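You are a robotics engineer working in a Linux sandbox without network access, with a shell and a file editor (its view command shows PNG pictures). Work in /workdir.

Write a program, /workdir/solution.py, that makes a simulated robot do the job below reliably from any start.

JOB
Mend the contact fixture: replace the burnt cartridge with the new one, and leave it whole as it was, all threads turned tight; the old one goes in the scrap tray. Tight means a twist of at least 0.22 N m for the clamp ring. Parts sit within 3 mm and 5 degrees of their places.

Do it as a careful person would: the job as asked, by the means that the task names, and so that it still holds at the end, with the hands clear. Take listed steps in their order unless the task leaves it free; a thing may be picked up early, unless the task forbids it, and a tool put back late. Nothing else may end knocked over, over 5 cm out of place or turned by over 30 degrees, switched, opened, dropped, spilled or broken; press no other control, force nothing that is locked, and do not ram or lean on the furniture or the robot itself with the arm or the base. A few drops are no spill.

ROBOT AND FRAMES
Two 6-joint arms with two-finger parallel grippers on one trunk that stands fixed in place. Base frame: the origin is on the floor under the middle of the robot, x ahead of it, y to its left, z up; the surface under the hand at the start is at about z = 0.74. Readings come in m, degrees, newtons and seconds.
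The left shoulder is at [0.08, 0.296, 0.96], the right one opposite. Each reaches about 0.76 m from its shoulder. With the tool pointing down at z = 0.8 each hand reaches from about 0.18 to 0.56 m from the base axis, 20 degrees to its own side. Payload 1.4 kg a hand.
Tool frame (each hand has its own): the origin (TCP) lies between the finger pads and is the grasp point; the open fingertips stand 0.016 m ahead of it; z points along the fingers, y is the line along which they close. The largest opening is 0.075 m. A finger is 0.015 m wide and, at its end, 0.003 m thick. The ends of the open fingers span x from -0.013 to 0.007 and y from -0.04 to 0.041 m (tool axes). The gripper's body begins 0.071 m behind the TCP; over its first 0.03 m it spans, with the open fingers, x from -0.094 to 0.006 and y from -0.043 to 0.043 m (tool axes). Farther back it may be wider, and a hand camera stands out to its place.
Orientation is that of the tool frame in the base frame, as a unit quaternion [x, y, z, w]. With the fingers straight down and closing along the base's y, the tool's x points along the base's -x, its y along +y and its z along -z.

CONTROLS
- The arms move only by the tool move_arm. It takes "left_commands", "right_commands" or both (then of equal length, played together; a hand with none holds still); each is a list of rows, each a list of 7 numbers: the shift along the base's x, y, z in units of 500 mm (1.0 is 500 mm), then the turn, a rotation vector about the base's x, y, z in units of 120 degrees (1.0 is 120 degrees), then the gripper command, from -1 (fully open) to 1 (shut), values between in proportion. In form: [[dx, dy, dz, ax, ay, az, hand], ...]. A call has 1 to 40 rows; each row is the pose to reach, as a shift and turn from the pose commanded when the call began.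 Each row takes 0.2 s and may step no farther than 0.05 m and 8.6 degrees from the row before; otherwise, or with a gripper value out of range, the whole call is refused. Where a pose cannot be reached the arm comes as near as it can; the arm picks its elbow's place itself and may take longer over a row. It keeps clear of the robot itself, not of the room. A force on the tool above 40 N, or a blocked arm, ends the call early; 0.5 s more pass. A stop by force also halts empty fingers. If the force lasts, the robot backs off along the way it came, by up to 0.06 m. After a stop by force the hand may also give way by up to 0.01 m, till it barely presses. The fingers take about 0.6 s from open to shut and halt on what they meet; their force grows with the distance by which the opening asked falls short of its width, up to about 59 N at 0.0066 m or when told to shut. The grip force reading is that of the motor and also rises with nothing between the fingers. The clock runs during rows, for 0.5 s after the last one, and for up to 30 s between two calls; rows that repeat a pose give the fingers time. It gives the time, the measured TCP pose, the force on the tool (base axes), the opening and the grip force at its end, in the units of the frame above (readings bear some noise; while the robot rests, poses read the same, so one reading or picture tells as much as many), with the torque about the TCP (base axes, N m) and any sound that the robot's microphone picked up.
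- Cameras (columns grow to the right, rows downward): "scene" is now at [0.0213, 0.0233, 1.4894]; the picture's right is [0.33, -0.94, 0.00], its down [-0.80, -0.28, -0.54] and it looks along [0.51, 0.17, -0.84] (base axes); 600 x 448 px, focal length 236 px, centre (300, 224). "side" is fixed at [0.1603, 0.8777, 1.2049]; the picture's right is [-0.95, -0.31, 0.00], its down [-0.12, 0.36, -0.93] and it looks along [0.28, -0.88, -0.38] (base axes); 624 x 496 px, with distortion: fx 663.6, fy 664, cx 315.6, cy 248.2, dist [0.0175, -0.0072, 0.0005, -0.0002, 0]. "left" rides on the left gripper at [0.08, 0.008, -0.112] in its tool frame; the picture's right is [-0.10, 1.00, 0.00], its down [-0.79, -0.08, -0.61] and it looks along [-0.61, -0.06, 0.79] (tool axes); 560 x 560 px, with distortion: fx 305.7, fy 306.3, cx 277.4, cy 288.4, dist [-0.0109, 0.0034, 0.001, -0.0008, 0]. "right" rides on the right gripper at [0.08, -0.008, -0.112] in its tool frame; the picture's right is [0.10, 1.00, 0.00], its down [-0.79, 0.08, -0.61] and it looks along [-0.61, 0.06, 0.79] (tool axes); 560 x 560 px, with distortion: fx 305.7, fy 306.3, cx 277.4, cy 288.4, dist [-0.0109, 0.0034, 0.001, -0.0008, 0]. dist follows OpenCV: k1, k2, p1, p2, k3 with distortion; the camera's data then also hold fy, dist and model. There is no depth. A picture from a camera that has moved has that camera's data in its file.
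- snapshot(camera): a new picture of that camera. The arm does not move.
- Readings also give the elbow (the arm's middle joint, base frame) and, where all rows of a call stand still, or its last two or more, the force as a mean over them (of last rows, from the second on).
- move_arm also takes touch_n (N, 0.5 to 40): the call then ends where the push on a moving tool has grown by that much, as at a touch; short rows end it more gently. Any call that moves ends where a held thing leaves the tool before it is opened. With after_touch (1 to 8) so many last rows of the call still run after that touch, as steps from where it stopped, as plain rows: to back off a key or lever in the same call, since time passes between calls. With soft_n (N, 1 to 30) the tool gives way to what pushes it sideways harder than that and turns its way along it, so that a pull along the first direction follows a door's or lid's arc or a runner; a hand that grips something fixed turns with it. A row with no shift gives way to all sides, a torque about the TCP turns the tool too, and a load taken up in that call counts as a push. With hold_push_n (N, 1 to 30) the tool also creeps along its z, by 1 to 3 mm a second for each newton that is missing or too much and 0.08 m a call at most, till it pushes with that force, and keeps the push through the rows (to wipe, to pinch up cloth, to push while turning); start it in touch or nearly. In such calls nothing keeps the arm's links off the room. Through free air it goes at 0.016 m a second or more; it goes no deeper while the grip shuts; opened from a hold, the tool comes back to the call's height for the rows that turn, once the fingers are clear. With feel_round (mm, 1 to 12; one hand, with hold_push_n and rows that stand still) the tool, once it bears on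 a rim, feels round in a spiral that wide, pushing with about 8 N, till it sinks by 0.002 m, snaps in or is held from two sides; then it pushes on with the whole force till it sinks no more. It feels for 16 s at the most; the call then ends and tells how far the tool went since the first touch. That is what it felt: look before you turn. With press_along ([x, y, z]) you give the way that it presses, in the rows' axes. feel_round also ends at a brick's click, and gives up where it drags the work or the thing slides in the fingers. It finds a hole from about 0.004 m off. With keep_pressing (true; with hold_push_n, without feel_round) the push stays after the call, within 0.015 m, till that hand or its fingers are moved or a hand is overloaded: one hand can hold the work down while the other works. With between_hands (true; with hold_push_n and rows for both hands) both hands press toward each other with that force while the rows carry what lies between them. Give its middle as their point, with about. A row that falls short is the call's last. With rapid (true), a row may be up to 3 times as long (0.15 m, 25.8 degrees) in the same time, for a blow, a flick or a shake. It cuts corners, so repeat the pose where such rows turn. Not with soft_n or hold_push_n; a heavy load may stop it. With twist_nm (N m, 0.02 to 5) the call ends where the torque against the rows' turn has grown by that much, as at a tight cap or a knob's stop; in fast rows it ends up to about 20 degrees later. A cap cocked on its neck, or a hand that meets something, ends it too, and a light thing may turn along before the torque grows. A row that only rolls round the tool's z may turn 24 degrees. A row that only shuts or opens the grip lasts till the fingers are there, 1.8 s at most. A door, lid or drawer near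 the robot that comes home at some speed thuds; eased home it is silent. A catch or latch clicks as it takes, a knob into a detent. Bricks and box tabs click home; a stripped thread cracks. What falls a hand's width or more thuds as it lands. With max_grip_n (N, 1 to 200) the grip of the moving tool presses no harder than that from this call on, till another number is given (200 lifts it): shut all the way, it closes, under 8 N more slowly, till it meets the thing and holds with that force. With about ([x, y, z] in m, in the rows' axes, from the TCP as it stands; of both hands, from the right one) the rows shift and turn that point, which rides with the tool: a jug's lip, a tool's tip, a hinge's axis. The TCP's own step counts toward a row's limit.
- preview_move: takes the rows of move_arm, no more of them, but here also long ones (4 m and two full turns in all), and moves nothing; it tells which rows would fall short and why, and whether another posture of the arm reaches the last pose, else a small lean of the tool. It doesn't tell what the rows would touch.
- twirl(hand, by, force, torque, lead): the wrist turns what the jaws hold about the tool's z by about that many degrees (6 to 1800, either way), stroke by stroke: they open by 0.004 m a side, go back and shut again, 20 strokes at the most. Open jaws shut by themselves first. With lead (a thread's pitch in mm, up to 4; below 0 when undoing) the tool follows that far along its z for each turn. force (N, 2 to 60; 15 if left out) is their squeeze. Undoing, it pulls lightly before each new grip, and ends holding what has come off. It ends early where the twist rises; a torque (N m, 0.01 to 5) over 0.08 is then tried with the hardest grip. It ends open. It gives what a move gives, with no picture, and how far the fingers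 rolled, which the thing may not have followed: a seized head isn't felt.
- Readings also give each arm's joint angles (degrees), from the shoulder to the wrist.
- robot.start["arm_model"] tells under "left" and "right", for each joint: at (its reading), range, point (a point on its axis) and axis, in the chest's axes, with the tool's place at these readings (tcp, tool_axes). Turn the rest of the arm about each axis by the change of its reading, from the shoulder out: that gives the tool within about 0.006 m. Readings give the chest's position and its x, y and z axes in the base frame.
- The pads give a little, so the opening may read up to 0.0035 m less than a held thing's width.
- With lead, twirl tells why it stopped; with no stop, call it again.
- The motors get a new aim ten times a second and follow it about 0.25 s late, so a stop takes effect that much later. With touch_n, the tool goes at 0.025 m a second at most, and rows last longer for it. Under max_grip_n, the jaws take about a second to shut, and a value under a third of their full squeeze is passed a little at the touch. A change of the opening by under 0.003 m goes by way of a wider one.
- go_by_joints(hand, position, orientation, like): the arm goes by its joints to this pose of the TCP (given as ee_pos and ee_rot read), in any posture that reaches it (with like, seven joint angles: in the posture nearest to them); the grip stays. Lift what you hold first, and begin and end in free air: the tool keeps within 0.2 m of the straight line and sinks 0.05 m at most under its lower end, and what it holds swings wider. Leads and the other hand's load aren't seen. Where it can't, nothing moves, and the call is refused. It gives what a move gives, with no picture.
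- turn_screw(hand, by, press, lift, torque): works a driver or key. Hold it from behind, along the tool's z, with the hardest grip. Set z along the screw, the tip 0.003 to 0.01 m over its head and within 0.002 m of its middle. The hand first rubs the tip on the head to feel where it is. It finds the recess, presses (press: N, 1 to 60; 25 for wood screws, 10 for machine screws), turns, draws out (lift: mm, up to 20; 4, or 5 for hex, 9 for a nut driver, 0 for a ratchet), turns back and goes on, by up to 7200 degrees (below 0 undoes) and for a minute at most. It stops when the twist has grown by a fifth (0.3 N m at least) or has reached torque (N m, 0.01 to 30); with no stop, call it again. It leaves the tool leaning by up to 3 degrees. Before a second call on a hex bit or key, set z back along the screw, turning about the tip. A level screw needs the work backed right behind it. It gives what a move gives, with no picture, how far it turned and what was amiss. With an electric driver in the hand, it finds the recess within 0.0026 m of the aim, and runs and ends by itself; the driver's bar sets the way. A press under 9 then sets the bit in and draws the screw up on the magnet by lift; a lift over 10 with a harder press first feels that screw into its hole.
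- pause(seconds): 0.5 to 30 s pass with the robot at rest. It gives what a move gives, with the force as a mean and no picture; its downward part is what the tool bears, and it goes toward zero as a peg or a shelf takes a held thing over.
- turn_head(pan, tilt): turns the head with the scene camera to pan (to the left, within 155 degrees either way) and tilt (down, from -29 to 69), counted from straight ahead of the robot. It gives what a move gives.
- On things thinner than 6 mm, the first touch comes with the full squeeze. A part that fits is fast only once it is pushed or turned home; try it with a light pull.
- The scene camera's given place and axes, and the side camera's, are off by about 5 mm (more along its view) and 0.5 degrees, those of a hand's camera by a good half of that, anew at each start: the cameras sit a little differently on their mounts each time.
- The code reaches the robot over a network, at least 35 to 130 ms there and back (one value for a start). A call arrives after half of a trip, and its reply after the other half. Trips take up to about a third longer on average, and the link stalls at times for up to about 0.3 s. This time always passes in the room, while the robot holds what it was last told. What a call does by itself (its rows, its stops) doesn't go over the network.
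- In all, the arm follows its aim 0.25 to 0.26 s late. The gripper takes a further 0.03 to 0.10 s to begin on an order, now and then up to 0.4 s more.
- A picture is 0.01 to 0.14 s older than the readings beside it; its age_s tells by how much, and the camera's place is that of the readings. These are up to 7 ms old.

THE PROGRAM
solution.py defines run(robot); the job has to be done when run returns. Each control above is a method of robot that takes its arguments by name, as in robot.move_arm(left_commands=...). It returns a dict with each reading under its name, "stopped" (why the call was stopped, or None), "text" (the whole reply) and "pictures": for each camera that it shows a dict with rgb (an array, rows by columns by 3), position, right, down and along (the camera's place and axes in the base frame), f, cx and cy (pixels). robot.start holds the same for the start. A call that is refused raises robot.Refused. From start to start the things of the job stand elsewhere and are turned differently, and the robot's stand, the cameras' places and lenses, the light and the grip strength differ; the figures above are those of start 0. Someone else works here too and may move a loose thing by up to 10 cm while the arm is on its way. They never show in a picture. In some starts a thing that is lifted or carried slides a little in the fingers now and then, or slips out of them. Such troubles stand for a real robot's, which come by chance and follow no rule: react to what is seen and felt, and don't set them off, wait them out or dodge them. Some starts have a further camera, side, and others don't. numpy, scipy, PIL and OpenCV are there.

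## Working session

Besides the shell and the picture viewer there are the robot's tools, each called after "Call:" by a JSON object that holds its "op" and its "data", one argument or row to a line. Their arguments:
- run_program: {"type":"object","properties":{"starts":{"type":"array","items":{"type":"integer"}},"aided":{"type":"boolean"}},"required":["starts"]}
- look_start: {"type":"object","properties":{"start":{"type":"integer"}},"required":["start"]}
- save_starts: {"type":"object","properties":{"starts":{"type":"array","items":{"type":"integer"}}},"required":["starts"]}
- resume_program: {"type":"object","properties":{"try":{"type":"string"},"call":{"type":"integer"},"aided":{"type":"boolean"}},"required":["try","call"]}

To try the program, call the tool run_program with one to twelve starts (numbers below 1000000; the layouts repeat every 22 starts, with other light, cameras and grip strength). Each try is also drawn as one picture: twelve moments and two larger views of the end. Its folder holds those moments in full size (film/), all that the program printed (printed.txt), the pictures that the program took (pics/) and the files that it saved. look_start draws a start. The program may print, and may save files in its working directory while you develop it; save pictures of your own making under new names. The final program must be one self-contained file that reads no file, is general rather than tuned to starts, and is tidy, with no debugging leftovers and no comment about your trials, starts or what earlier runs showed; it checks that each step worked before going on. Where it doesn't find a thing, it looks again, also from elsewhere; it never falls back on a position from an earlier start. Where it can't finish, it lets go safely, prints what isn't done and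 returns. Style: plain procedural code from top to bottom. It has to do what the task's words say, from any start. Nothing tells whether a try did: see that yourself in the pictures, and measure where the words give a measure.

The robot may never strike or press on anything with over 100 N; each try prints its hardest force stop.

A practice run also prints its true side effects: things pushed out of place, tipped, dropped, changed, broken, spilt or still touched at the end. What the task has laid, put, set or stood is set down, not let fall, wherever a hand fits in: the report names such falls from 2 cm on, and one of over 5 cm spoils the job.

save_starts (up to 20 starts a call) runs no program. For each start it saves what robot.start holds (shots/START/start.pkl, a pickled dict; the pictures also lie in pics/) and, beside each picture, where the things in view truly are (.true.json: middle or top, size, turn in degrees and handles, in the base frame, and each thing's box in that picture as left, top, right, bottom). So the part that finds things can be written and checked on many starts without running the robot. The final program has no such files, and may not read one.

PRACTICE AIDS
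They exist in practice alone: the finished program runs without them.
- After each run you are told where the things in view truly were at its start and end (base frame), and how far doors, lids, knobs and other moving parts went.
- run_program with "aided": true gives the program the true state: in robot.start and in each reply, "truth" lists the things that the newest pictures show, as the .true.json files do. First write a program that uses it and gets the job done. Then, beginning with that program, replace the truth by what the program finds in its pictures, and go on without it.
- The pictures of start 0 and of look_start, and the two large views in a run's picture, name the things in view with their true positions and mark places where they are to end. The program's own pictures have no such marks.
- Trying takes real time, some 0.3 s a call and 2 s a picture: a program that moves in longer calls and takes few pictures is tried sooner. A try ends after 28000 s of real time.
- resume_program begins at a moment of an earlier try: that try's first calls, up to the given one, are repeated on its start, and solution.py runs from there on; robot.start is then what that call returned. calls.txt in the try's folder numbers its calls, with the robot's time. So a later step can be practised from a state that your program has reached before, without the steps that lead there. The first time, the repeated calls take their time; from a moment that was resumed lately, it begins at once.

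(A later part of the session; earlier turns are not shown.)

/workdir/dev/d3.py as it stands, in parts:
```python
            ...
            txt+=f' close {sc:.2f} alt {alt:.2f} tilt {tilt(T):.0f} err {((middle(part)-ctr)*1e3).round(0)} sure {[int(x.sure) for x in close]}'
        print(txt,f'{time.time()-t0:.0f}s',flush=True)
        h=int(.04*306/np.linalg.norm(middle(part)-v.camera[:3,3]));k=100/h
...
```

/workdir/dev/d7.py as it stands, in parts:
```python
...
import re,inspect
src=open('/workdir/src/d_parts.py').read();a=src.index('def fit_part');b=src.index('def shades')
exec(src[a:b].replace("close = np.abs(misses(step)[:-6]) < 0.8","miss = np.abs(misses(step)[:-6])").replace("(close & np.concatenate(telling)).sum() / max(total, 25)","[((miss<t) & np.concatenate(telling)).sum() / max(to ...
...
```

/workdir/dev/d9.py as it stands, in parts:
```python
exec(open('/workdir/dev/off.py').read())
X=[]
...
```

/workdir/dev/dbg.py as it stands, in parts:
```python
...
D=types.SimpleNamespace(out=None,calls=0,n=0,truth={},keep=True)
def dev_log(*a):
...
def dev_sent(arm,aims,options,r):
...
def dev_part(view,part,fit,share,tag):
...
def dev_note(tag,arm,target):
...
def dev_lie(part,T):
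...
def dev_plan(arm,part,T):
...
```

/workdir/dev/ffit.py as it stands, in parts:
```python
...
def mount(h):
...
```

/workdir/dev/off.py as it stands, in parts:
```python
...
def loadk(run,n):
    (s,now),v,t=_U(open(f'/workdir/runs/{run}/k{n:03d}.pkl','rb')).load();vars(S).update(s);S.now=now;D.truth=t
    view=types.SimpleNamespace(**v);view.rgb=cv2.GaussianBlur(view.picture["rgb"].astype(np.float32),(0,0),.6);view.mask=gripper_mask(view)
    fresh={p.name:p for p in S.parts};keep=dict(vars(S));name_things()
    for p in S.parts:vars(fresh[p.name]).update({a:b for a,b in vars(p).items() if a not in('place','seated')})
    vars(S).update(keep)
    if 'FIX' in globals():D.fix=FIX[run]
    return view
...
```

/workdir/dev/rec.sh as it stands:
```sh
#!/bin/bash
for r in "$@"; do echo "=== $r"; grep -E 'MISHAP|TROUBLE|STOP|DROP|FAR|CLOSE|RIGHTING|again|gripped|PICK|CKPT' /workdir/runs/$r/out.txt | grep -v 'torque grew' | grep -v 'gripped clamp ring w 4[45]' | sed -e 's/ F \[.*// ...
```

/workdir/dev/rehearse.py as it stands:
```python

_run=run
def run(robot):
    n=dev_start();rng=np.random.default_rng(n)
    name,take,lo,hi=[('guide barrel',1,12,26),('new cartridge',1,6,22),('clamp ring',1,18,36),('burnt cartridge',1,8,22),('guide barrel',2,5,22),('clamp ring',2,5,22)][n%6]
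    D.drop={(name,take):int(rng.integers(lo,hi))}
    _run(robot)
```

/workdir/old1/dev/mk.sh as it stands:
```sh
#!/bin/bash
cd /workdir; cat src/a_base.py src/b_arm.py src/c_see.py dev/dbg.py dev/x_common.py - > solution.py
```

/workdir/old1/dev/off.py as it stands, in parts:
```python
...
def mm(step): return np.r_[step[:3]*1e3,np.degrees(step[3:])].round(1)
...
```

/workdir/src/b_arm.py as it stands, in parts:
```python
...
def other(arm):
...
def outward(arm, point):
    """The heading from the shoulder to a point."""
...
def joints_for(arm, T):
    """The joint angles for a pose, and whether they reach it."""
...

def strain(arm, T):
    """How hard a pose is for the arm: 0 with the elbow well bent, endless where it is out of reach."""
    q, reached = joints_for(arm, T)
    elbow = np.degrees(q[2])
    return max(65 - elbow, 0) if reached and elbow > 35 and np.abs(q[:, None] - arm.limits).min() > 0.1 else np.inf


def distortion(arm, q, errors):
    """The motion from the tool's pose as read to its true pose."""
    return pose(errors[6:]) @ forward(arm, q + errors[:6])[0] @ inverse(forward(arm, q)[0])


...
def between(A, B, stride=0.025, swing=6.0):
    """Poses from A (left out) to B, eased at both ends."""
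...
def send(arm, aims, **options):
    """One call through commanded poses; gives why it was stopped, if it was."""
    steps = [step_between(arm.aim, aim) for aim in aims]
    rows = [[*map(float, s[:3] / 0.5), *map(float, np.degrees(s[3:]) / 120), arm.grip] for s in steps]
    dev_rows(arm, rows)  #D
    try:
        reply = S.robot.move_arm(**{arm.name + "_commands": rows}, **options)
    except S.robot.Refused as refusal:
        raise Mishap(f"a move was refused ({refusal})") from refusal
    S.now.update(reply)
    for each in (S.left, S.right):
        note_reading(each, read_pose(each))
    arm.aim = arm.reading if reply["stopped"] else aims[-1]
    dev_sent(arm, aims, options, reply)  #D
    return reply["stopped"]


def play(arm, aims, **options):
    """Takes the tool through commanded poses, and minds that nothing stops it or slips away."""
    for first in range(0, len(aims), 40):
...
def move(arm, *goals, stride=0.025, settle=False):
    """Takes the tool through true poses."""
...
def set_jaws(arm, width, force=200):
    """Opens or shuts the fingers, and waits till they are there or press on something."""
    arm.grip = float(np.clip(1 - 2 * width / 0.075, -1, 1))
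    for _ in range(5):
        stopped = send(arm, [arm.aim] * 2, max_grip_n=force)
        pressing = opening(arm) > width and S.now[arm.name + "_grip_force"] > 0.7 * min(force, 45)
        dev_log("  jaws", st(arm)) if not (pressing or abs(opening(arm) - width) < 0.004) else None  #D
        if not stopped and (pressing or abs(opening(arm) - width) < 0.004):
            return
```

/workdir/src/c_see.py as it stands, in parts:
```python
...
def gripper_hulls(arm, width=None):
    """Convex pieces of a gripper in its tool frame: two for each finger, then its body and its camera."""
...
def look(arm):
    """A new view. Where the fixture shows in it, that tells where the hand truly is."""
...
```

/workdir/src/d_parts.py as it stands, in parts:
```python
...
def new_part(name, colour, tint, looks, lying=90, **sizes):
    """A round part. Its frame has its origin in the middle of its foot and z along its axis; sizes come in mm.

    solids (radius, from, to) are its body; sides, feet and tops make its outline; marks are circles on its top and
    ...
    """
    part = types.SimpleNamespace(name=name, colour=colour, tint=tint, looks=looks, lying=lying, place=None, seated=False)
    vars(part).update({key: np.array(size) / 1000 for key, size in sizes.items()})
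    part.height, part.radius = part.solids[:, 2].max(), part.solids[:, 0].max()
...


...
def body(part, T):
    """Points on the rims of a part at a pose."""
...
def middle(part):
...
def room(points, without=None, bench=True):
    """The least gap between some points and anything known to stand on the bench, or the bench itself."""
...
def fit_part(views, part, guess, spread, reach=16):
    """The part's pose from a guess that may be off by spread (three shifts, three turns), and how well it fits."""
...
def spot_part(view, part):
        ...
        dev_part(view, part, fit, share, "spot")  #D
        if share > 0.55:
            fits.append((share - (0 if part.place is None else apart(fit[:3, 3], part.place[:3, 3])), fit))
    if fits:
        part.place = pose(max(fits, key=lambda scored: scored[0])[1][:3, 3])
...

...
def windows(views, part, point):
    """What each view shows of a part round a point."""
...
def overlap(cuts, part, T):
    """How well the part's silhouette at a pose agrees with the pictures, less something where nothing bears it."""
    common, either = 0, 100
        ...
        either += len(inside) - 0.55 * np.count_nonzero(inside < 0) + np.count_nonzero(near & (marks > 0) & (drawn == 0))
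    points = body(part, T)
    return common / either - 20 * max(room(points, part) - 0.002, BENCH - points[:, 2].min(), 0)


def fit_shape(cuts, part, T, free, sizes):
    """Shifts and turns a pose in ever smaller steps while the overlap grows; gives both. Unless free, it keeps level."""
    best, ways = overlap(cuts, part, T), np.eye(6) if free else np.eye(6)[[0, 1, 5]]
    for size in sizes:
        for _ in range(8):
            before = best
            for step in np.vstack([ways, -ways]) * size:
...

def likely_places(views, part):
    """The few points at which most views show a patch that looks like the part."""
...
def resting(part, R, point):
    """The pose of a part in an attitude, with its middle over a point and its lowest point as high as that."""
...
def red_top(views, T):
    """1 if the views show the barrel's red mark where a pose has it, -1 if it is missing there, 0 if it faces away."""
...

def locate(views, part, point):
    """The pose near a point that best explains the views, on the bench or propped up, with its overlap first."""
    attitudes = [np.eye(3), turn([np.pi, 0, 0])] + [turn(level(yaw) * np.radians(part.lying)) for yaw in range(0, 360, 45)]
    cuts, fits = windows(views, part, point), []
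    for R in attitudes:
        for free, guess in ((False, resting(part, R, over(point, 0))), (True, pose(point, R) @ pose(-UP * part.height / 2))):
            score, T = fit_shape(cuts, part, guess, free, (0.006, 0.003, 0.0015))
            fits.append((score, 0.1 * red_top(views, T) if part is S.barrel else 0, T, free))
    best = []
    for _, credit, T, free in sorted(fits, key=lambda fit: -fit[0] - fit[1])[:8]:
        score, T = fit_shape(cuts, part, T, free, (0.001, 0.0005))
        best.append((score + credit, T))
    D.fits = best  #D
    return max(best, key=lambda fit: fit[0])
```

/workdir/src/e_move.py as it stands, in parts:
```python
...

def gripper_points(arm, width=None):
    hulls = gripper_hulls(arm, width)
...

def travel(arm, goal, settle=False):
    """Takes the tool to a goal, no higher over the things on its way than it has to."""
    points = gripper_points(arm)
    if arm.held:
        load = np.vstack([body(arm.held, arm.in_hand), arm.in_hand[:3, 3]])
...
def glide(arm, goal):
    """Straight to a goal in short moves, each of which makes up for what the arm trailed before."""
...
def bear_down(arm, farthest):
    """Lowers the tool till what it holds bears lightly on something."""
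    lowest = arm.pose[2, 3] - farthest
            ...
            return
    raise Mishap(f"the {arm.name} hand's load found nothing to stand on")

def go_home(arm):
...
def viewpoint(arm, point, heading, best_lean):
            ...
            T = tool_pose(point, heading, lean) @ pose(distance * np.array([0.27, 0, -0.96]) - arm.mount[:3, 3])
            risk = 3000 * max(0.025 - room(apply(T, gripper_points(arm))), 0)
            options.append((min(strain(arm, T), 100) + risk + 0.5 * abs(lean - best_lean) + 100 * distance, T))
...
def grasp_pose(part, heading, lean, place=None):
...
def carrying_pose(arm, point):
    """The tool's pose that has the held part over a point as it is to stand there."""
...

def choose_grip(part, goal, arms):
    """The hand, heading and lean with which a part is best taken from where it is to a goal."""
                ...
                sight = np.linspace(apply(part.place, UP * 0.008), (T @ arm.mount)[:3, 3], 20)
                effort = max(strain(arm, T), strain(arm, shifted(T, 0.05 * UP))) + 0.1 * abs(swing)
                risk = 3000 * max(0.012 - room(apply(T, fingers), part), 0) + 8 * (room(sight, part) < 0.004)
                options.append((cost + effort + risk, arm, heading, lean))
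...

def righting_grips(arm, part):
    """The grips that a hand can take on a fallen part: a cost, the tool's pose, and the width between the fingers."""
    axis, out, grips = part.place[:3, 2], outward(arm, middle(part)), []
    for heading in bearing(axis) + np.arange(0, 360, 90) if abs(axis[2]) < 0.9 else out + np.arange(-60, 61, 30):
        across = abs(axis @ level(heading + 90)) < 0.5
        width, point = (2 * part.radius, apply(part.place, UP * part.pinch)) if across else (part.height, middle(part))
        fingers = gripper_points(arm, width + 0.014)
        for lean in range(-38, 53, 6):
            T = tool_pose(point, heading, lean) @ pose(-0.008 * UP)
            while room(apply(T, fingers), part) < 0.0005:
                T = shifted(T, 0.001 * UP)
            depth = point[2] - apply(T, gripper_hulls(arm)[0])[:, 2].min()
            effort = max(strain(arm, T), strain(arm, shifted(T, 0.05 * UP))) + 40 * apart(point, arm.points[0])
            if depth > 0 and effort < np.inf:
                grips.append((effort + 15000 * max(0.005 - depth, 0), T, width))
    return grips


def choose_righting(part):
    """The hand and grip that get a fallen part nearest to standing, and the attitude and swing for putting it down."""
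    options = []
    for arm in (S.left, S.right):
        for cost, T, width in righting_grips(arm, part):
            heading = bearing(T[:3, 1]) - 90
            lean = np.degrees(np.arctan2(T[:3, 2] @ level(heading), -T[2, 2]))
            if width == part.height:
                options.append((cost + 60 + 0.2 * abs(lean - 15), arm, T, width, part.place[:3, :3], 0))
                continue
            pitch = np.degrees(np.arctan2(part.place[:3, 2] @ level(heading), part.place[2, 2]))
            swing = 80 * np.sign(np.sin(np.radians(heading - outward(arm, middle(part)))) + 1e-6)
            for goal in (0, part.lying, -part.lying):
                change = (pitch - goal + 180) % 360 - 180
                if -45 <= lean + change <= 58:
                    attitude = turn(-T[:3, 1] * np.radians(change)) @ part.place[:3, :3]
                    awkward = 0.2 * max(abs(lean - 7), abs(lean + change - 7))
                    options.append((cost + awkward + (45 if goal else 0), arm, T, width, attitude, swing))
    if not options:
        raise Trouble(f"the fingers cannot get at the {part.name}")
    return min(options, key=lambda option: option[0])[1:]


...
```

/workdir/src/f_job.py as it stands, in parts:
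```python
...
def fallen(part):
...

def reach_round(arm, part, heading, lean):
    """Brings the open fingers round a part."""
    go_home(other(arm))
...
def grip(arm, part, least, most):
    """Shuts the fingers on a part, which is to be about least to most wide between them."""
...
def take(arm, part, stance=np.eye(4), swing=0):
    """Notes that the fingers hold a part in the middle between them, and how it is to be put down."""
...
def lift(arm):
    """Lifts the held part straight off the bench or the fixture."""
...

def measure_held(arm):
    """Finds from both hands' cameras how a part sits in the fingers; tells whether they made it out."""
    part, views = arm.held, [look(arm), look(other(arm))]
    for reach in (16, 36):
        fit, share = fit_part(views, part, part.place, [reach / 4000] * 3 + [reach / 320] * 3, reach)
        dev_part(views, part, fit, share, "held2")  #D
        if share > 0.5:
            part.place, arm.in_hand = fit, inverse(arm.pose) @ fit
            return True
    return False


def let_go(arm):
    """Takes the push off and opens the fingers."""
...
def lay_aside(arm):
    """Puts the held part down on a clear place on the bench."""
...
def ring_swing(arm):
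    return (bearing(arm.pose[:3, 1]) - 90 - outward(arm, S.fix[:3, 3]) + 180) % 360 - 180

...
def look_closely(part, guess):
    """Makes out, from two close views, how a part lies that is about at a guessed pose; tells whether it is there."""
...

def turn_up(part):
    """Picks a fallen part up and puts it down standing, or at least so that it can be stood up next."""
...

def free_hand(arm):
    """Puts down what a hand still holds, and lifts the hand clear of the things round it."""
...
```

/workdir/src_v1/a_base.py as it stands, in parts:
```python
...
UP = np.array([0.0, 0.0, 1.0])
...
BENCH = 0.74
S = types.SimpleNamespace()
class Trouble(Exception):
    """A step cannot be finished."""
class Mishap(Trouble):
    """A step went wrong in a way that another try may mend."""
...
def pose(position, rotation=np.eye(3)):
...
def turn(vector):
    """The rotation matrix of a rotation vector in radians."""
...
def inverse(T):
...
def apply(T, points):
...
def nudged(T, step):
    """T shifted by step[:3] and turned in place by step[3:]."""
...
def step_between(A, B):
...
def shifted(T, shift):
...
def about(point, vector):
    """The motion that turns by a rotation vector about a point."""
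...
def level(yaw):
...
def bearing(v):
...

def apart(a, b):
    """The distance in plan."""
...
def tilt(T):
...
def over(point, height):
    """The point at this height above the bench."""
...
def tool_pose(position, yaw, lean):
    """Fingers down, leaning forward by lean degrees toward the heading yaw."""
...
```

```bash
cd /workdir; python - <<'E'
def edit(p,*pairs):
    s=open(p).read()
    for a,b in pairs:
        assert s.count(a)==1,(p,a[:60],s.count(a))
        s=s.replace(a,b)
    open(p,'w').write(s)
def block(p,start,end,new):
    s=open(p).read();a=s.index(start);b=s.index(end,a) if end else len(s)
    open(p,'w').write(s[:a]+new+s[b:])

block('src/b_arm.py','def strain(','def distortion(','''def strain(arm, T):
    """How hard a pose is for the arm: 0 with the elbow half bent and the hand clear of the trunk, endless out of reach."""
    q, reached = joints_for(arm, T)
    elbow = np.degrees(q[2])
    if not reached or elbow < 35 or np.abs(q[:, None] - arm.limits).min() < 0.1:
        return np.inf
    wrist, camera, tool = apply(T, np.array([(-0.044, 0, -0.24), arm.mount[:3, 3], (0, 0, 0)]))[:, 0]
    return max(65 - elbow, elbow - 140, 0) + 2000 * max(0.23 - wrist, 0.18 - camera, 0.24 - tool, 0)


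''')
edit('src/b_arm.py',('''    arm.aim = arm.reading if reply["stopped"] else aims[-1]
    dev_sent(arm, aims, options, reply)  #D
    return reply["stopped"]
''','''    arm.aim = arm.reading if reply["stopped"] else aims[-1]
    dev_sent(arm, aims, options, reply)  #D
    if "out of reach" in reply["text"] and not reply["stopped"]:
        arm.aim = nudged(arm.reading, arm.sag)
        raise Mishap(f"the {arm.name} arm fell short of a pose")
    return reply["stopped"]
'''),('''    arm.grip = float(np.clip(1 - 2 * width / 0.075, -1, 1))
''','''    width = min(width, 0.075)
    arm.grip = float(1 - 2 * width / 0.075)
'''))

edit('src/d_parts.py',("place=None, seated=False)","place=None, seated=False, tried=[])"),
('''        if share > 0.55:
            fits.append((share - (0 if part.place is None else apart(fit[:3, 3], part.place[:3, 3])), fit))
''','''        off = 1 if part.place is None else apart(fit[:3, 3], part.place[:3, 3])
        if share > (0.3 if off < 0.004 else 0.55):
            fits.append((share - off, fit))
'''),
('''    """How well the part's silhouette at a pose agrees with the pictures, less something where nothing bears it."""''',
 '''    """How well the part's silhouette at a pose agrees with the pictures."""'''),
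('''    points = body(part, T)
    return common / either - 20 * max(room(points, part) - 0.002, BENCH - points[:, 2].min(), 0)
''','''    return common / either


def merit(cuts, part, T, propped):
    """The overlap, less something for a propped pose, the more if nothing is there to prop it."""
    points = body(part, T)
    doubt = 0.06 + 20 * max(room(points, part, False) - 0.002, BENCH - points[:, 2].min(), 0) if propped else 0
    return overlap(cuts, part, T) - doubt
'''))
block('src/d_parts.py','def fit_shape(','def likely_places(','''def fit_shape(cuts, part, T, propped, sizes):
    """Shifts and turns a pose in ever smaller steps while its merit grows; gives both. Unless propped, it keeps level."""
    best, ways = merit(cuts, part, T, propped), np.eye(6) if propped else np.eye(6)[[0, 1, 5]]
    for size in sizes:
        for _ in range(8):
            before = best
            for step in np.vstack([ways, -ways]) * size:
                moved = pose(step[:3]) @ about(apply(T, UP * part.height / 2), 40 * step[3:]) @ T
                score = merit(cuts, part, moved, propped)
                if score > best:
                    best, T = score, moved
            if best == before:
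                break
    return best, T


''')
block('src/d_parts.py','def locate(',None,'''def locate(views, part, point):
    """The pose near a point that best explains the views, with its merit first: on the bench, on the fixture's plate or propped up."""
    attitudes = [np.eye(3), turn([np.pi, 0, 0])] + [turn(level(yaw) * np.radians(part.lying)) for yaw in range(0, 360, 45)]
    floors = (0, 0.007) if apart(point, S.fix[:3, 3]) < 0.055 else (0,)
    guesses = [(resting(part, R, over(point, floor)), False) for R in attitudes for floor in floors]
    if room(point[None], part, False) < 0.04:
        guesses += [(pose(point, R) @ pose(-UP * part.height / 2), True) for R in attitudes]
    cuts, rough, fits = windows(views, part, point), [], []
    for guess, propped in guesses:
        score, T = fit_shape(cuts, part, guess, propped, (0.006, 0.003, 0.0015))
        rough.append((score, 0.1 * red_top(views, T) if part is S.barrel else 0, T, propped))
    for _, credit, T, propped in sorted(rough, key=lambda fit: -fit[0] - fit[1])[:8]:
        score, T = fit_shape(cuts, part, T, propped, (0.001, 0.0005))
        fits.append((score + credit, T))
    D.fits = fits  #D
    return max(fits, key=lambda fit: fit[0])
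''')

block('src/e_move.py','def gripper_points(','def travel(','''def gripper_points(arm, width=None, count=12):
    """Points all over a gripper in its tool frame, so many from corner to corner."""
    lines = [np.linspace(a, b, count) for hull in gripper_hulls(arm, width) for number, a in enumerate(hull) for b in hull[:number]]
    return np.unique(np.vstack(lines), axis=0)


''')
edit('src/e_move.py',('''    points = gripper_points(arm)
    if arm.held:''','''    points = gripper_points(arm, count=3)
    if arm.held:'''),
('''room(apply(T, gripper_points(arm))), 0)''','''room(apply(T, gripper_points(arm, count=3))), 0)'''),
('''    raise Mishap(f"the {arm.name} hand's load found nothing to stand on")''','''    raise Mishap(f"the {arm.name} hand found nothing to bear on")'''),
('''"""Lowers the tool till what it holds bears lightly on something."""''','''"""Lowers the tool till it, or what it holds, bears lightly on something."""'''),
('''def choose_grip(part, goal, arms):''','''def times_tried(part, T):
    """How often the part has been gripped at much like this pose of the tool."""
    return sum(np.linalg.norm(step_between(T, before) / np.repeat([0.02, 0.25], 3)) < 1 for before in part.tried)


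def choose_grip(part, goal, arms):'''),
('''+ 0.1 * abs(swing)
''','''+ 0.1 * abs(swing) + 10 * times_tried(part, T)
'''))
block('src/e_move.py','def righting_grips(',None,'''def righting_grips(arm, part):
    """The grips that a hand can take on a fallen part: a cost, the heading, the lean, the pose, and the width to span."""
    axis, out, grips = part.place[:3, 2], outward(arm, middle(part)), []
    for heading in bearing(axis) + np.arange(0, 360, 90) if abs(axis[2]) < 0.9 else out + np.arange(-90, 91, 30):
        across = abs(axis @ level(heading + 90)) < 0.5
        width, point = (2 * part.radius, apply(part.place, UP * part.pinch)) if across else (part.height, middle(part))
        fingers = gripper_points(arm, width + 0.014)
        for lean in range(-38, 53, 6):
            T = tool_pose(point, heading, lean) @ pose(-0.008 * UP)
            depth = point[2] - apply(T, gripper_hulls(arm)[0])[:, 2].min()
            while depth > 0 and room(apply(T, fingers), part) < 0.0005:
                T, depth = shifted(T, 0.001 * UP), depth - 0.001
            if depth > 0:
                effort = max(strain(arm, T), strain(arm, shifted(T, 0.05 * UP))) + 40 * apart(point, arm.points[0])
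                risk = 15000 * max(0.005 - depth, 0) + 3000 * max(0.006 - room(apply(T, fingers), part, False), 0)
                grips.append((effort + risk + 20 * times_tried(part, T), heading, lean, T, width))
    return [grip for grip in grips if grip[0] < np.inf]


def choose_righting(part):
    """The hand, pose and width of the grip that gets a fallen part nearest to standing; the attitude and swing to put it down in.

    A part that cannot be stood up at once is best laid with its top toward the arm.
    """
    options = []
    for arm in (S.left, S.right):
        for cost, heading, lean, T, width in righting_grips(arm, part):
            pitch = np.degrees(np.arctan2(part.place[:3, 2] @ level(heading), part.place[2, 2]))
            changes = [0] if width == part.height else wrapped(pitch - np.array([0, part.lying, -part.lying]))
            for change in changes:
                attitude = turn(-T[:3, 1] * np.radians(change)) @ part.place[:3, :3]
                for swing in (-85, 0, 85):
                    roll = abs(swing - wrapped(heading - outward(arm, middle(part))))
                    left_to_do = 0 if attitude[2, 2] > 0.9 else 50 + 20 * attitude[:, 2] @ level(heading - swing)
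                    awkward = 0.2 * max(abs(lean - 7), abs(lean + change - 7)) + 0.03 * roll + 10 * (width == part.height)
                    if roll < 135 and (-45 <= lean + change <= 58 if swing else 10 <= lean + change <= 35):
                        options.append((cost + left_to_do + awkward, arm, T, width, attitude, swing))
    if not options:
        raise Trouble(f"the fingers cannot get at the {part.name}")
    return min(options, key=lambda option: option[0])[1:]


def free_spot(arm):
    """A clear place for the held part on the bench in front of the fixture."""
    part, centre, options = arm.held, S.fix[:3, 3], []
    fingers, farthest = gripper_points(arm, part.width + 0.03, 6), 0.48 if tilt(arm.stance) < 15 else 0.38
    loose = [middle(each) for each in S.parts if each.place is not None and not each.seated and each is not part]
    for x in np.arange(centre[0] - 0.06, 0.29, -0.02):
        for y in centre[1] + np.arange(-0.3, 0.31, 0.02):
            point = over([x, y], 0)
            gaps = (room(point[None] + 0.002 * UP, part, False) - 0.03,
                    room(apply(carrying_pose(arm, point), fingers), part, False),
                    min([apart(point, place) for place in loose] + [1]) - 0.065)
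            aside = abs(outward(arm, point) - outward(arm, centre))
            cramped = max(0.3 - apart(point, arm.points[0]), apart(point, arm.points[0]) - farthest, 0)
            options.append((apart(point, centre) + 0.001 * aside + 5 * (max(0.03 - min(gaps), 0) + cramped), tuple(point)))
    for _, point in sorted(options):
        if all(strain(arm, carrying_pose(arm, over(point, height))) < 15 for height in (0, 0.05)):
            return np.array(point)
    raise Trouble(f"there is no place for the {part.name}")
''')
edit('src/a_base.py',('''def apart(a, b):''','''def wrapped(degrees):
    return (degrees + 180) % 360 - 180


def apart(a, b):'''))
edit('src/f_job.py',('''    return (bearing(arm.pose[:3, 1]) - 90 - outward(arm, S.fix[:3, 3]) + 180) % 360 - 180''','''    return wrapped(bearing(arm.pose[:3, 1]) - 90 - outward(arm, S.fix[:3, 3]))'''),
('''        reach_round(arm, part, heading, lean)
        grip(arm, part, part.width, part.width)''','''        part.tried.append(grasp_pose(part, heading, lean))
        reach_round(arm, part, heading, lean)
        grip(arm, part, part.width, part.width)'''))
block('src/f_job.py','def measure_held(','def let_go(','''def measure_held(arm):
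    """Finds from both hands' cameras how a part sits in the fingers, in which it may have slid; tells whether they made it out."""
    part, views = arm.held, [look(arm), look(other(arm))]
    near, far = (fit_part(views, part, part.place, [reach / 4000] * 3 + [reach / 320] * 3, reach) for reach in (16, 36))
    fit, share = far if far[1] > near[1] + 0.1 else near
    dev_part(views, part, fit, share, "held2")  #D
    dev_log("  shares", round(near[1], 2), round(far[1], 2))  #D
    if share > 0.45:
        part.place, arm.in_hand = fit, inverse(arm.pose) @ fit
    return share > 0.45


''')
block('src/f_job.py','def turn_up(','def free_hand(','''def reach_down(arm, part, goal):
    """Brings the open fingers round a fallen part. Where they have to get near the bench, they feel for it."""
    travel(arm, shifted(goal, 0.06 * UP))
    score, fit = fit_shape(windows([look(arm)], part, middle(part)), part, part.place, False, (0.004, 0.002, 0.001))
    dev_log("  again", round(score, 2), mm(step_between(part.place, fit)), dev_lie(part, fit))  #D
    shift = apply(fit, UP * part.height / 2) - middle(part)
    if score < 0.25 or np.linalg.norm(shift) > 0.02:
        part.place = None
        raise Mishap(f"the {part.name} is not where it was")
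    part.place, goal = shifted(part.place, shift), shifted(goal, shift)
    move(arm, shifted(goal, 0.028 * UP), stride=0.012, settle=True)
    glide(arm, goal)
    gap = apply(goal, gripper_points(arm))[:, 2].min() - BENCH
    if gap < 0.01:
        bear_down(arm, 0.025)
        dev_note("touched", arm, goal)  #D
        play(arm, between(arm.aim, shifted(arm.reading, UP * gap), 0.004))


def turn_up(part):
    """Picks a fallen part up and puts it down standing, or at least so that it can be stood up next."""
    arm, goal, width, attitude, swing = choose_righting(part)
    dev_log("RIGHTING", part.name, arm.name, dev_plan(arm, part, goal), width, round(tilt(pose(0, attitude))), swing)  #D
    part.tried.append(goal)
    go_home(other(arm))
    set_jaws(arm, width + 0.014)
    reach_down(arm, part, goal)
    grip(arm, part, min(part.width, width), width)
    take(arm, part, resting(part, attitude, np.zeros(3)), swing)
    lift(arm)
    lay_aside(arm)
    if not look_closely(part, part.place):
        raise Mishap(f"the {part.name} did not stay where it was put")


''')
edit('dev/off.py',("if a not in('place','seated')","if a not in('place','seated','tried') or a not in vars(fresh[p.name])"))
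E
sed -i 's/RIGHTING|again|/RIGHTING|again|touched|/' dev/rec.sh; dev/mk.sh < dev/rehearse.py; python dev/names.py
cat > dev/d10.py <<'E'
exec(open('/workdir/dev/off.py').read())
import time
# plan-only test of the righting: random lying places, follow the plan till it stands
rng=np.random.default_rng(int(sys.argv[1]))
for trial in range(int(sys.argv[2])):
    run=['023_start400','023_start406','023_start411','023_start408'][trial%4];loadk(run,20)
    for p in S.parts:p.tried=[]
    part=[S.barrel,S.new,S.barrel,S.old,S.ring][trial%5];S.left.held=S.right.held=None
    S.barrel.place=None;S.barrel.seated=S.ring.seated=False;S.ring.place=pose(S.fix[:3,3]+[-.1,.04,0])
    while 1:
        p=S.fix[:3,3]+[rng.uniform(-.22,.08),rng.uniform(-.2,.2),0]
        R=turn([np.pi,0,0]) if part is S.ring or part is S.barrel and rng.random()<.25 else turn(level(rng.uniform(0,360))*np.radians(part.lying))
        part.place=resting(part,R,p)
        if room(body(part,part.place),part,False)>0:break
    txt=f'{part.name[:6]} {p[:2].round(2)} t{tilt(part.place):.0f}';t0=time.time()
    try:
        for k in range(5):
            if not fallen(part):break
            arm,T,w,att,sw=choose_righting(part);part.tried.append(T);arm.pose=T;take(arm,part,resting(part,att,np.zeros(3)),sw)
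            q=free_spot(arm);U=carrying_pose(arm,q);part.place=U@arm.in_hand;arm.held=None
            txt+=f' | {arm.name[0]} {dev_plan(arm,part,T)} w{w*1e3:.0f} > {dev_plan(arm,part,U)} t{tilt(part.place):.0f}'
    except Trouble as e:txt+=' TROUBLE '+str(e)
    print(txt.replace('swing','s').replace('lean','l'),f'{time.time()-t0:.0f}s',flush=True)
E
export OMP_NUM_THREADS=1; (python dev/d10.py 0 20 >/tmp/o0 2>&1 & python dev/d10.py 1 20 >/tmp/o1 2>&1; wait); cat /tmp/o0 /tmp/o1 | cut -c1-190
```

```text
undefined set()
unused top {'restore', 'tr'}
shadows righting_grips {'grip'}
unused in dev_sent {'aims', 'options'}
unused in dev_part {'view'}
shadows dev_box {'middle'}
unused in dev_plan {'part'}
shadows run {'take'}
guide  [0.47 0.  ] t180 | l s -61 l 52 z 23 w33 > s -85 l -32 z 20 t96 | l s 93 l -38 z 20 w33 > s 86 l 58 z 34 t0 4s
new ca [0.24 0.03] t90 | r s -2 l 10 z 16 w16 > s 0 l 10 z 16 t90 | r s -0 l 10 z 16 w16 > s 0 l 10 z 16 t90 | r s 0 l 28 z 17 w16 > s 0 l 28 z 17 t90 | r s -90 l 4 z 16 w41 > s -85 l 4 z 16
guide  [0.44 0.09] t96 | r s 22 l 52 z 19 w33 > s 84 l -44 z 36 t0 2s
burnt  [0.27 0.14] t90 | l s 10 l -32 z 17 w16 > s 86 l 58 z 28 t0 1s
clamp  [0.37 0.06] t180 | l s -61 l 52 z 15 w45 > s -84 l -38 z 29 t90 | l s -86 l 52 z 27 w45 > s -84 l -38 z 17 t0 3s
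guide  [ 0.25 -0.25] t96 | r s 37 l -8 z 22 w48 > s 85 l -8 z 22 t96 | r s -5 l 10 z 21 w33 > s 0 l 10 z 21 t96 | r s 0 l 10 z 21 w33 > s 0 l 10 z 21 t96 | r s -0 l 28 z 21 w33 > s 0 l 28 z 
new ca [0.56 0.07] t90 | l s -11 l 46 z 15 w16 > s -84 l -44 z 30 t0 2s
guide  [ 0.53 -0.06] t96 | r s 3 l 22 z 22 w48 > s -85 l 22 z 22 t96 | r s 5 l 52 z 19 w33 > s 84 l -44 z 36 t0 3s
burnt  [ 0.54 -0.08] t90 | r s 7 l 28 z 17 w16 > s 85 l 28 z 17 t90 | r s 84 l -38 z 16 w16 > s 86 l 52 z 29 t0 2s
clamp  [ 0.28 -0.12] t180 | r s -89 l -38 z 16 w45 > s -86 l 52 z 27 t90 | r s -84 l -38 z 29 w45 > s -86 l 52 z 16 t0 3s
guide  [ 0.5  -0.11] t180 | r s 61 l 52 z 23 w33 > s 85 l -32 z 20 t96 | r s 87 l 52 z 19 w33 > s 84 l -44 z 36 t0 4s
new ca [ 0.38 -0.07] t90 | r s 89 l 52 z 15 w16 > s 84 l -38 z 30 t0 1s
guide  [0.45 0.02] t96 | r s 33 l 22 z 22 w48 > s -85 l 22 z 22 t96 | r s 5 l 52 z 19 w33 > s 84 l -44 z 36 t0 3s
burnt  [ 0.52 -0.15] t90 | r s 111 l 10 z 16 w16 > s 0 l 10 z 16 t90 | r s 0 l 10 z 16 w16 > s 0 l 10 z 16 t90 | r s -0 l 28 z 17 w16 > s 0 l 28 z 17 t90 | r s -90 l 4 z 16 w41 > s -85 l 4 z
clamp  [0.39 0.18] t180 | l s -61 l 52 z 15 w45 > s -84 l -38 z 28 t90 | l s -86 l 46 z 28 w45 > s -84 l -44 z 17 t0 4s
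guide  [0.41 0.02] t96 | r s 47 l 52 z 19 w33 > s 84 l -44 z 36 t0 1s
new ca [0.56 0.08] t90 | l s 27 l 28 z 17 w16 > s 0 l 28 z 17 t90 | r s -94 l 46 z 16 w16 > s -84 l -44 z 30 t0 2s
guide  [ 0.39 -0.09] t96 | l s 19 l 22 z 22 w48 > s 85 l 22 z 22 t96 | l s -5 l 10 z 21 w33 > s 0 l 10 z 21 t96 | l s 0 l 28 z 21 w33 > s 0 l 28 z 21 t96 | l s -90 l 4 z 22 w48 > s -85 l 4 z
burnt  [0.48 0.08] t90 | r s 24 l 46 z 16 w16 > s 84 l -44 z 30 t0 2s
clamp  [0.3  0.14] t180 | l s 89 l -38 z 16 w45 > s 86 l 52 z 27 t90 | l s 84 l -32 z 29 w45 > s 86 l 58 z 15 t0 3s
guide  [0.43 0.28] t180 | l s 91 l 46 z 24 w33 > s 85 l -38 z 20 t96 | l s -93 l -38 z 20 w33 > s -86 l 58 z 34 t0 4s
new ca [ 0.52 -0.17] t90 | r s -43 l 16 z 17 w41 > s 85 l 16 z 17 t90 | r s -5 l 10 z 16 w16 > s 0 l 10 z 16 t90 | r s -0 l 28 z 17 w16 > s 0 l 28 z 17 t90 | r s -90 l 4 z 16 w41 > s -85 l 4
guide  [ 0.35 -0.02] t180 | r s -91 l 46 z 24 w33 > s -85 l -38 z 20 t96 | r s -86 l 10 z 22 w33 > s 0 l 10 z 22 t96 | r s 0 l 10 z 22 w33 > s 0 l 10 z 22 t96 | r s 0 l 28 z 21 w33 > s 0 l 2
burnt  [ 0.38 -0.07] t90 | l s -37 l 16 z 17 w41 > s 85 l 16 z 17 t90 | l s -5 l 46 z 16 w16 > s -84 l -44 z 30 t0 3s
clamp  [0.5  0.01] t180 | r s 61 l 52 z 15 w45 > s 84 l -38 z 29 t90 | r s 86 l 52 z 27 w45 > s 84 l -38 z 17 t0 4s
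guide  [0.38 0.09] t96 | l s 24 l 10 z 21 w33 > s 0 l 10 z 21 t96 | l s 0 l 10 z 21 w33 > s 0 l 10 z 21 t96 | l s 0 l 28 z 21 w33 > s 0 l 28 z 21 t96 | l s -90 l 4 z 22 w48 > s -85 l 4 z 22 
new ca [ 0.42 -0.09] t90 | r s 28 l 4 z 16 w41 > s -85 l 4 z 16 t90 | r s 5 l 46 z 15 w16 > s 84 l -44 z 30 t0 3s
guide  [0.55 0.05] t180 | l s 30 l 40 z 24 w33 > s 85 l -44 z 19 t96 | l s 86 l 10 z 22 w33 > s 0 l 10 z 22 t96 | l s -0 l 10 z 22 w33 > s 0 l 10 z 22 t96 | l s -0 l 28 z 21 w33 > s 0 l 28 z
burnt  [0.47 0.21] t90 | l s -37 l 52 z 15 w16 > s -84 l -38 z 30 t0 1s
clamp  [ 0.51 -0.28] t180 | r s 0 l 52 z 15 w45 > s -84 l -38 z 29 t90 | r s -86 l 10 z 30 w45 > s 0 l 10 z 30 t90 | r s 0 l 10 z 30 w45 > s 0 l 10 z 30 t90 | r s 0 l 28 z 29 w45 > s 0 l 28 
guide  [ 0.42 -0.02] t180 | r s -61 l 52 z 23 w33 > s -85 l -32 z 20 t96 | r s -86 l 10 z 22 w33 > s 0 l 10 z 22 t96 | r s 0 l 10 z 22 w33 > s -0 l 10 z 22 t96 | r s -0 l 28 z 21 w33 > s 0 l
new ca [0.34 0.18] t90 | l s -65 l 52 z 15 w16 > s -84 l -38 z 30 t0 1s
guide  [0.43 0.2 ] t180 | l s 91 l 46 z 24 w33 > s 85 l -38 z 20 t96 | l s -93 l -38 z 20 w33 > s -86 l 58 z 34 t0 4s
burnt  [ 0.48 -0.02] t90 | r s -20 l 46 z 15 w16 > s -84 l -44 z 30 t0 2s
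clamp  [0.32 0.12] t180 | l s -61 l 52 z 15 w45 > s -84 l -38 z 29 t90 | l s -86 l 46 z 28 w45 > s -84 l -44 z 17 t0 3s
guide  [ 0.32 -0.12] t96 | r s 6 l 10 z 22 w33 > s -0 l 10 z 22 t96 | r s -0 l 10 z 22 w33 > s 0 l 10 z 22 t96 | r s 0 l 28 z 21 w33 > s 0 l 28 z 21 t96 | r s -0 l 52 z 19 w33 > s -84 l -44 
new ca [0.28 0.15] t90 | l s 23 l 10 z 16 w16 > s 0 l 10 z 16 t90 | r s -94 l 46 z 15 w16 > s -84 l -44 z 30 t0 2s
guide  [ 0.49 -0.19] t180 | r s 91 l 52 z 23 w33 > s 85 l -32 z 20 t96 | r s -93 l -38 z 20 w33 > s -86 l 58 z 34 t0 4s
burnt  [ 0.31 -0.01] t90 | r s 2 l 10 z 16 w16 > s 0 l 10 z 16 t90 | l s 94 l 46 z 15 w16 > s 84 l -44 z 30 t0 2s
clamp  [0.39 0.08] t180 | l s -61 l 52 z 15 w45 > s -84 l -38 z 29 t90 | l s 94 l -38 z 29 w45 > s 86 l 52 z 16 t0 3s
```

```bash
cd /workdir; cat > dev/ed.py <<'E'
def edit(p,*pairs):
    s=open(p).read()
    for a,b in pairs:
        assert s.count(a)==1,(p,a[:60],s.count(a))
        s=s.replace(a,b)
    open(p,'w').write(s)
def block(p,start,end,new):
    s=open(p).read();a=s.index(start);b=s.index(end,a) if end else len(s)
    open(p,'w').write(s[:a]+new+s[b:])
E
python - <<'E'
exec(open('dev/ed.py').read())
edit('src/e_move.py',("    return [grip for grip in grips if grip[0] < np.inf]","    return [each for each in grips if each[0] < np.inf]"))
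block('src/e_move.py','def free_spot(',None,'''def ready_to_stand(part, T):
    """Whether a part at a pose stands, or lies so that a hand can come at it from its top to stand it up."""
    goal = tool_pose(apply(T, UP * part.pinch) + 0.006 * UP, bearing(-T[:3, 2]), 50)
    return tilt(T) < 15 or (room(apply(goal, gripper_points(S.left, part.width + 0.02, 6)), part, False) > 0.01
                            and min(strain(arm, goal) for arm in (S.left, S.right)) < 5)


def free_spot(arm):
    """A clear place for the held part on the bench in front of the fixture."""
    part, centre, options, usable = arm.held, S.fix[:3, 3], [], []
    fingers = gripper_points(arm, part.width + 0.03, 6)
    loose = [middle(each) for each in S.parts if each.place is not None and not each.seated and each is not part]
    for x in np.arange(centre[0] - 0.06, 0.29, -0.02):
        for y in centre[1] + np.arange(-0.3, 0.31, 0.02):
            point = over([x, y], 0)
            gaps = (room(point[None] + 0.002 * UP, part, False) - 0.03,
                    room(apply(carrying_pose(arm, point), fingers), part, False),
                    min([apart(point, place) for place in loose] + [1]) - 0.065)
            aside = abs(outward(arm, point) - outward(arm, centre))
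            cramped = max(0.3 - apart(point, arm.points[0]), apart(point, arm.points[0]) - 0.48, 0)
            if min(gaps) > 0.005:
                options.append((apart(point, centre) + 0.001 * aside + 5 * (max(0.03 - min(gaps), 0) + cramped), x, y))
    for _, *point in sorted(options):
        if all(strain(arm, carrying_pose(arm, over(point, height))) < 15 for height in (0, 0.05)):
            usable.append(over(point, 0))
            if ready_to_stand(part, carrying_pose(arm, usable[-1]) @ arm.in_hand):
                return usable[-1]
    if not usable:
        raise Trouble(f"there is no place for the {part.name}")
    return usable[0]
''')
E
export OMP_NUM_THREADS=1; (python dev/d10.py 0 30 >/tmp/o0 2>&1 & python dev/d10.py 1 30 >/tmp/o1 2>&1; wait); cat /tmp/o0 /tmp/o1 | awk -F'|' '{n[NF-1]++} NF>3||/TROUBLE/{print} END{for(k in n)print k" steps: "n[k]}' | cut -c1-230
```

```text
guide  [0.35 0.22] t96 | l s 22 l 4 z 22 w33 > s 84 l 4 z 22 t96 | l s -96 l 10 z 22 w33 > s 0 l 10 z 22 t96 | r s -81 l 52 z 19 w33 > s -84 l -44 z 36 t0 6s
guide  [ 0.53 -0.07] t96 | r s -29 l 28 z 21 w33 > s -85 l 28 z 21 t96 | r s 96 l 10 z 22 w33 > s 0 l 10 z 22 t96 | l s -89 l -38 z 20 w33 > s -86 l 58 z 34 t0 7s
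guide  [ 0.35 -0.02] t180 | r s -91 l 46 z 24 w33 > s -85 l -38 z 20 t96 TROUBLE there is no place for the guide barrel 4s
1 steps: 15
2 steps: 43
3 steps: 2
```

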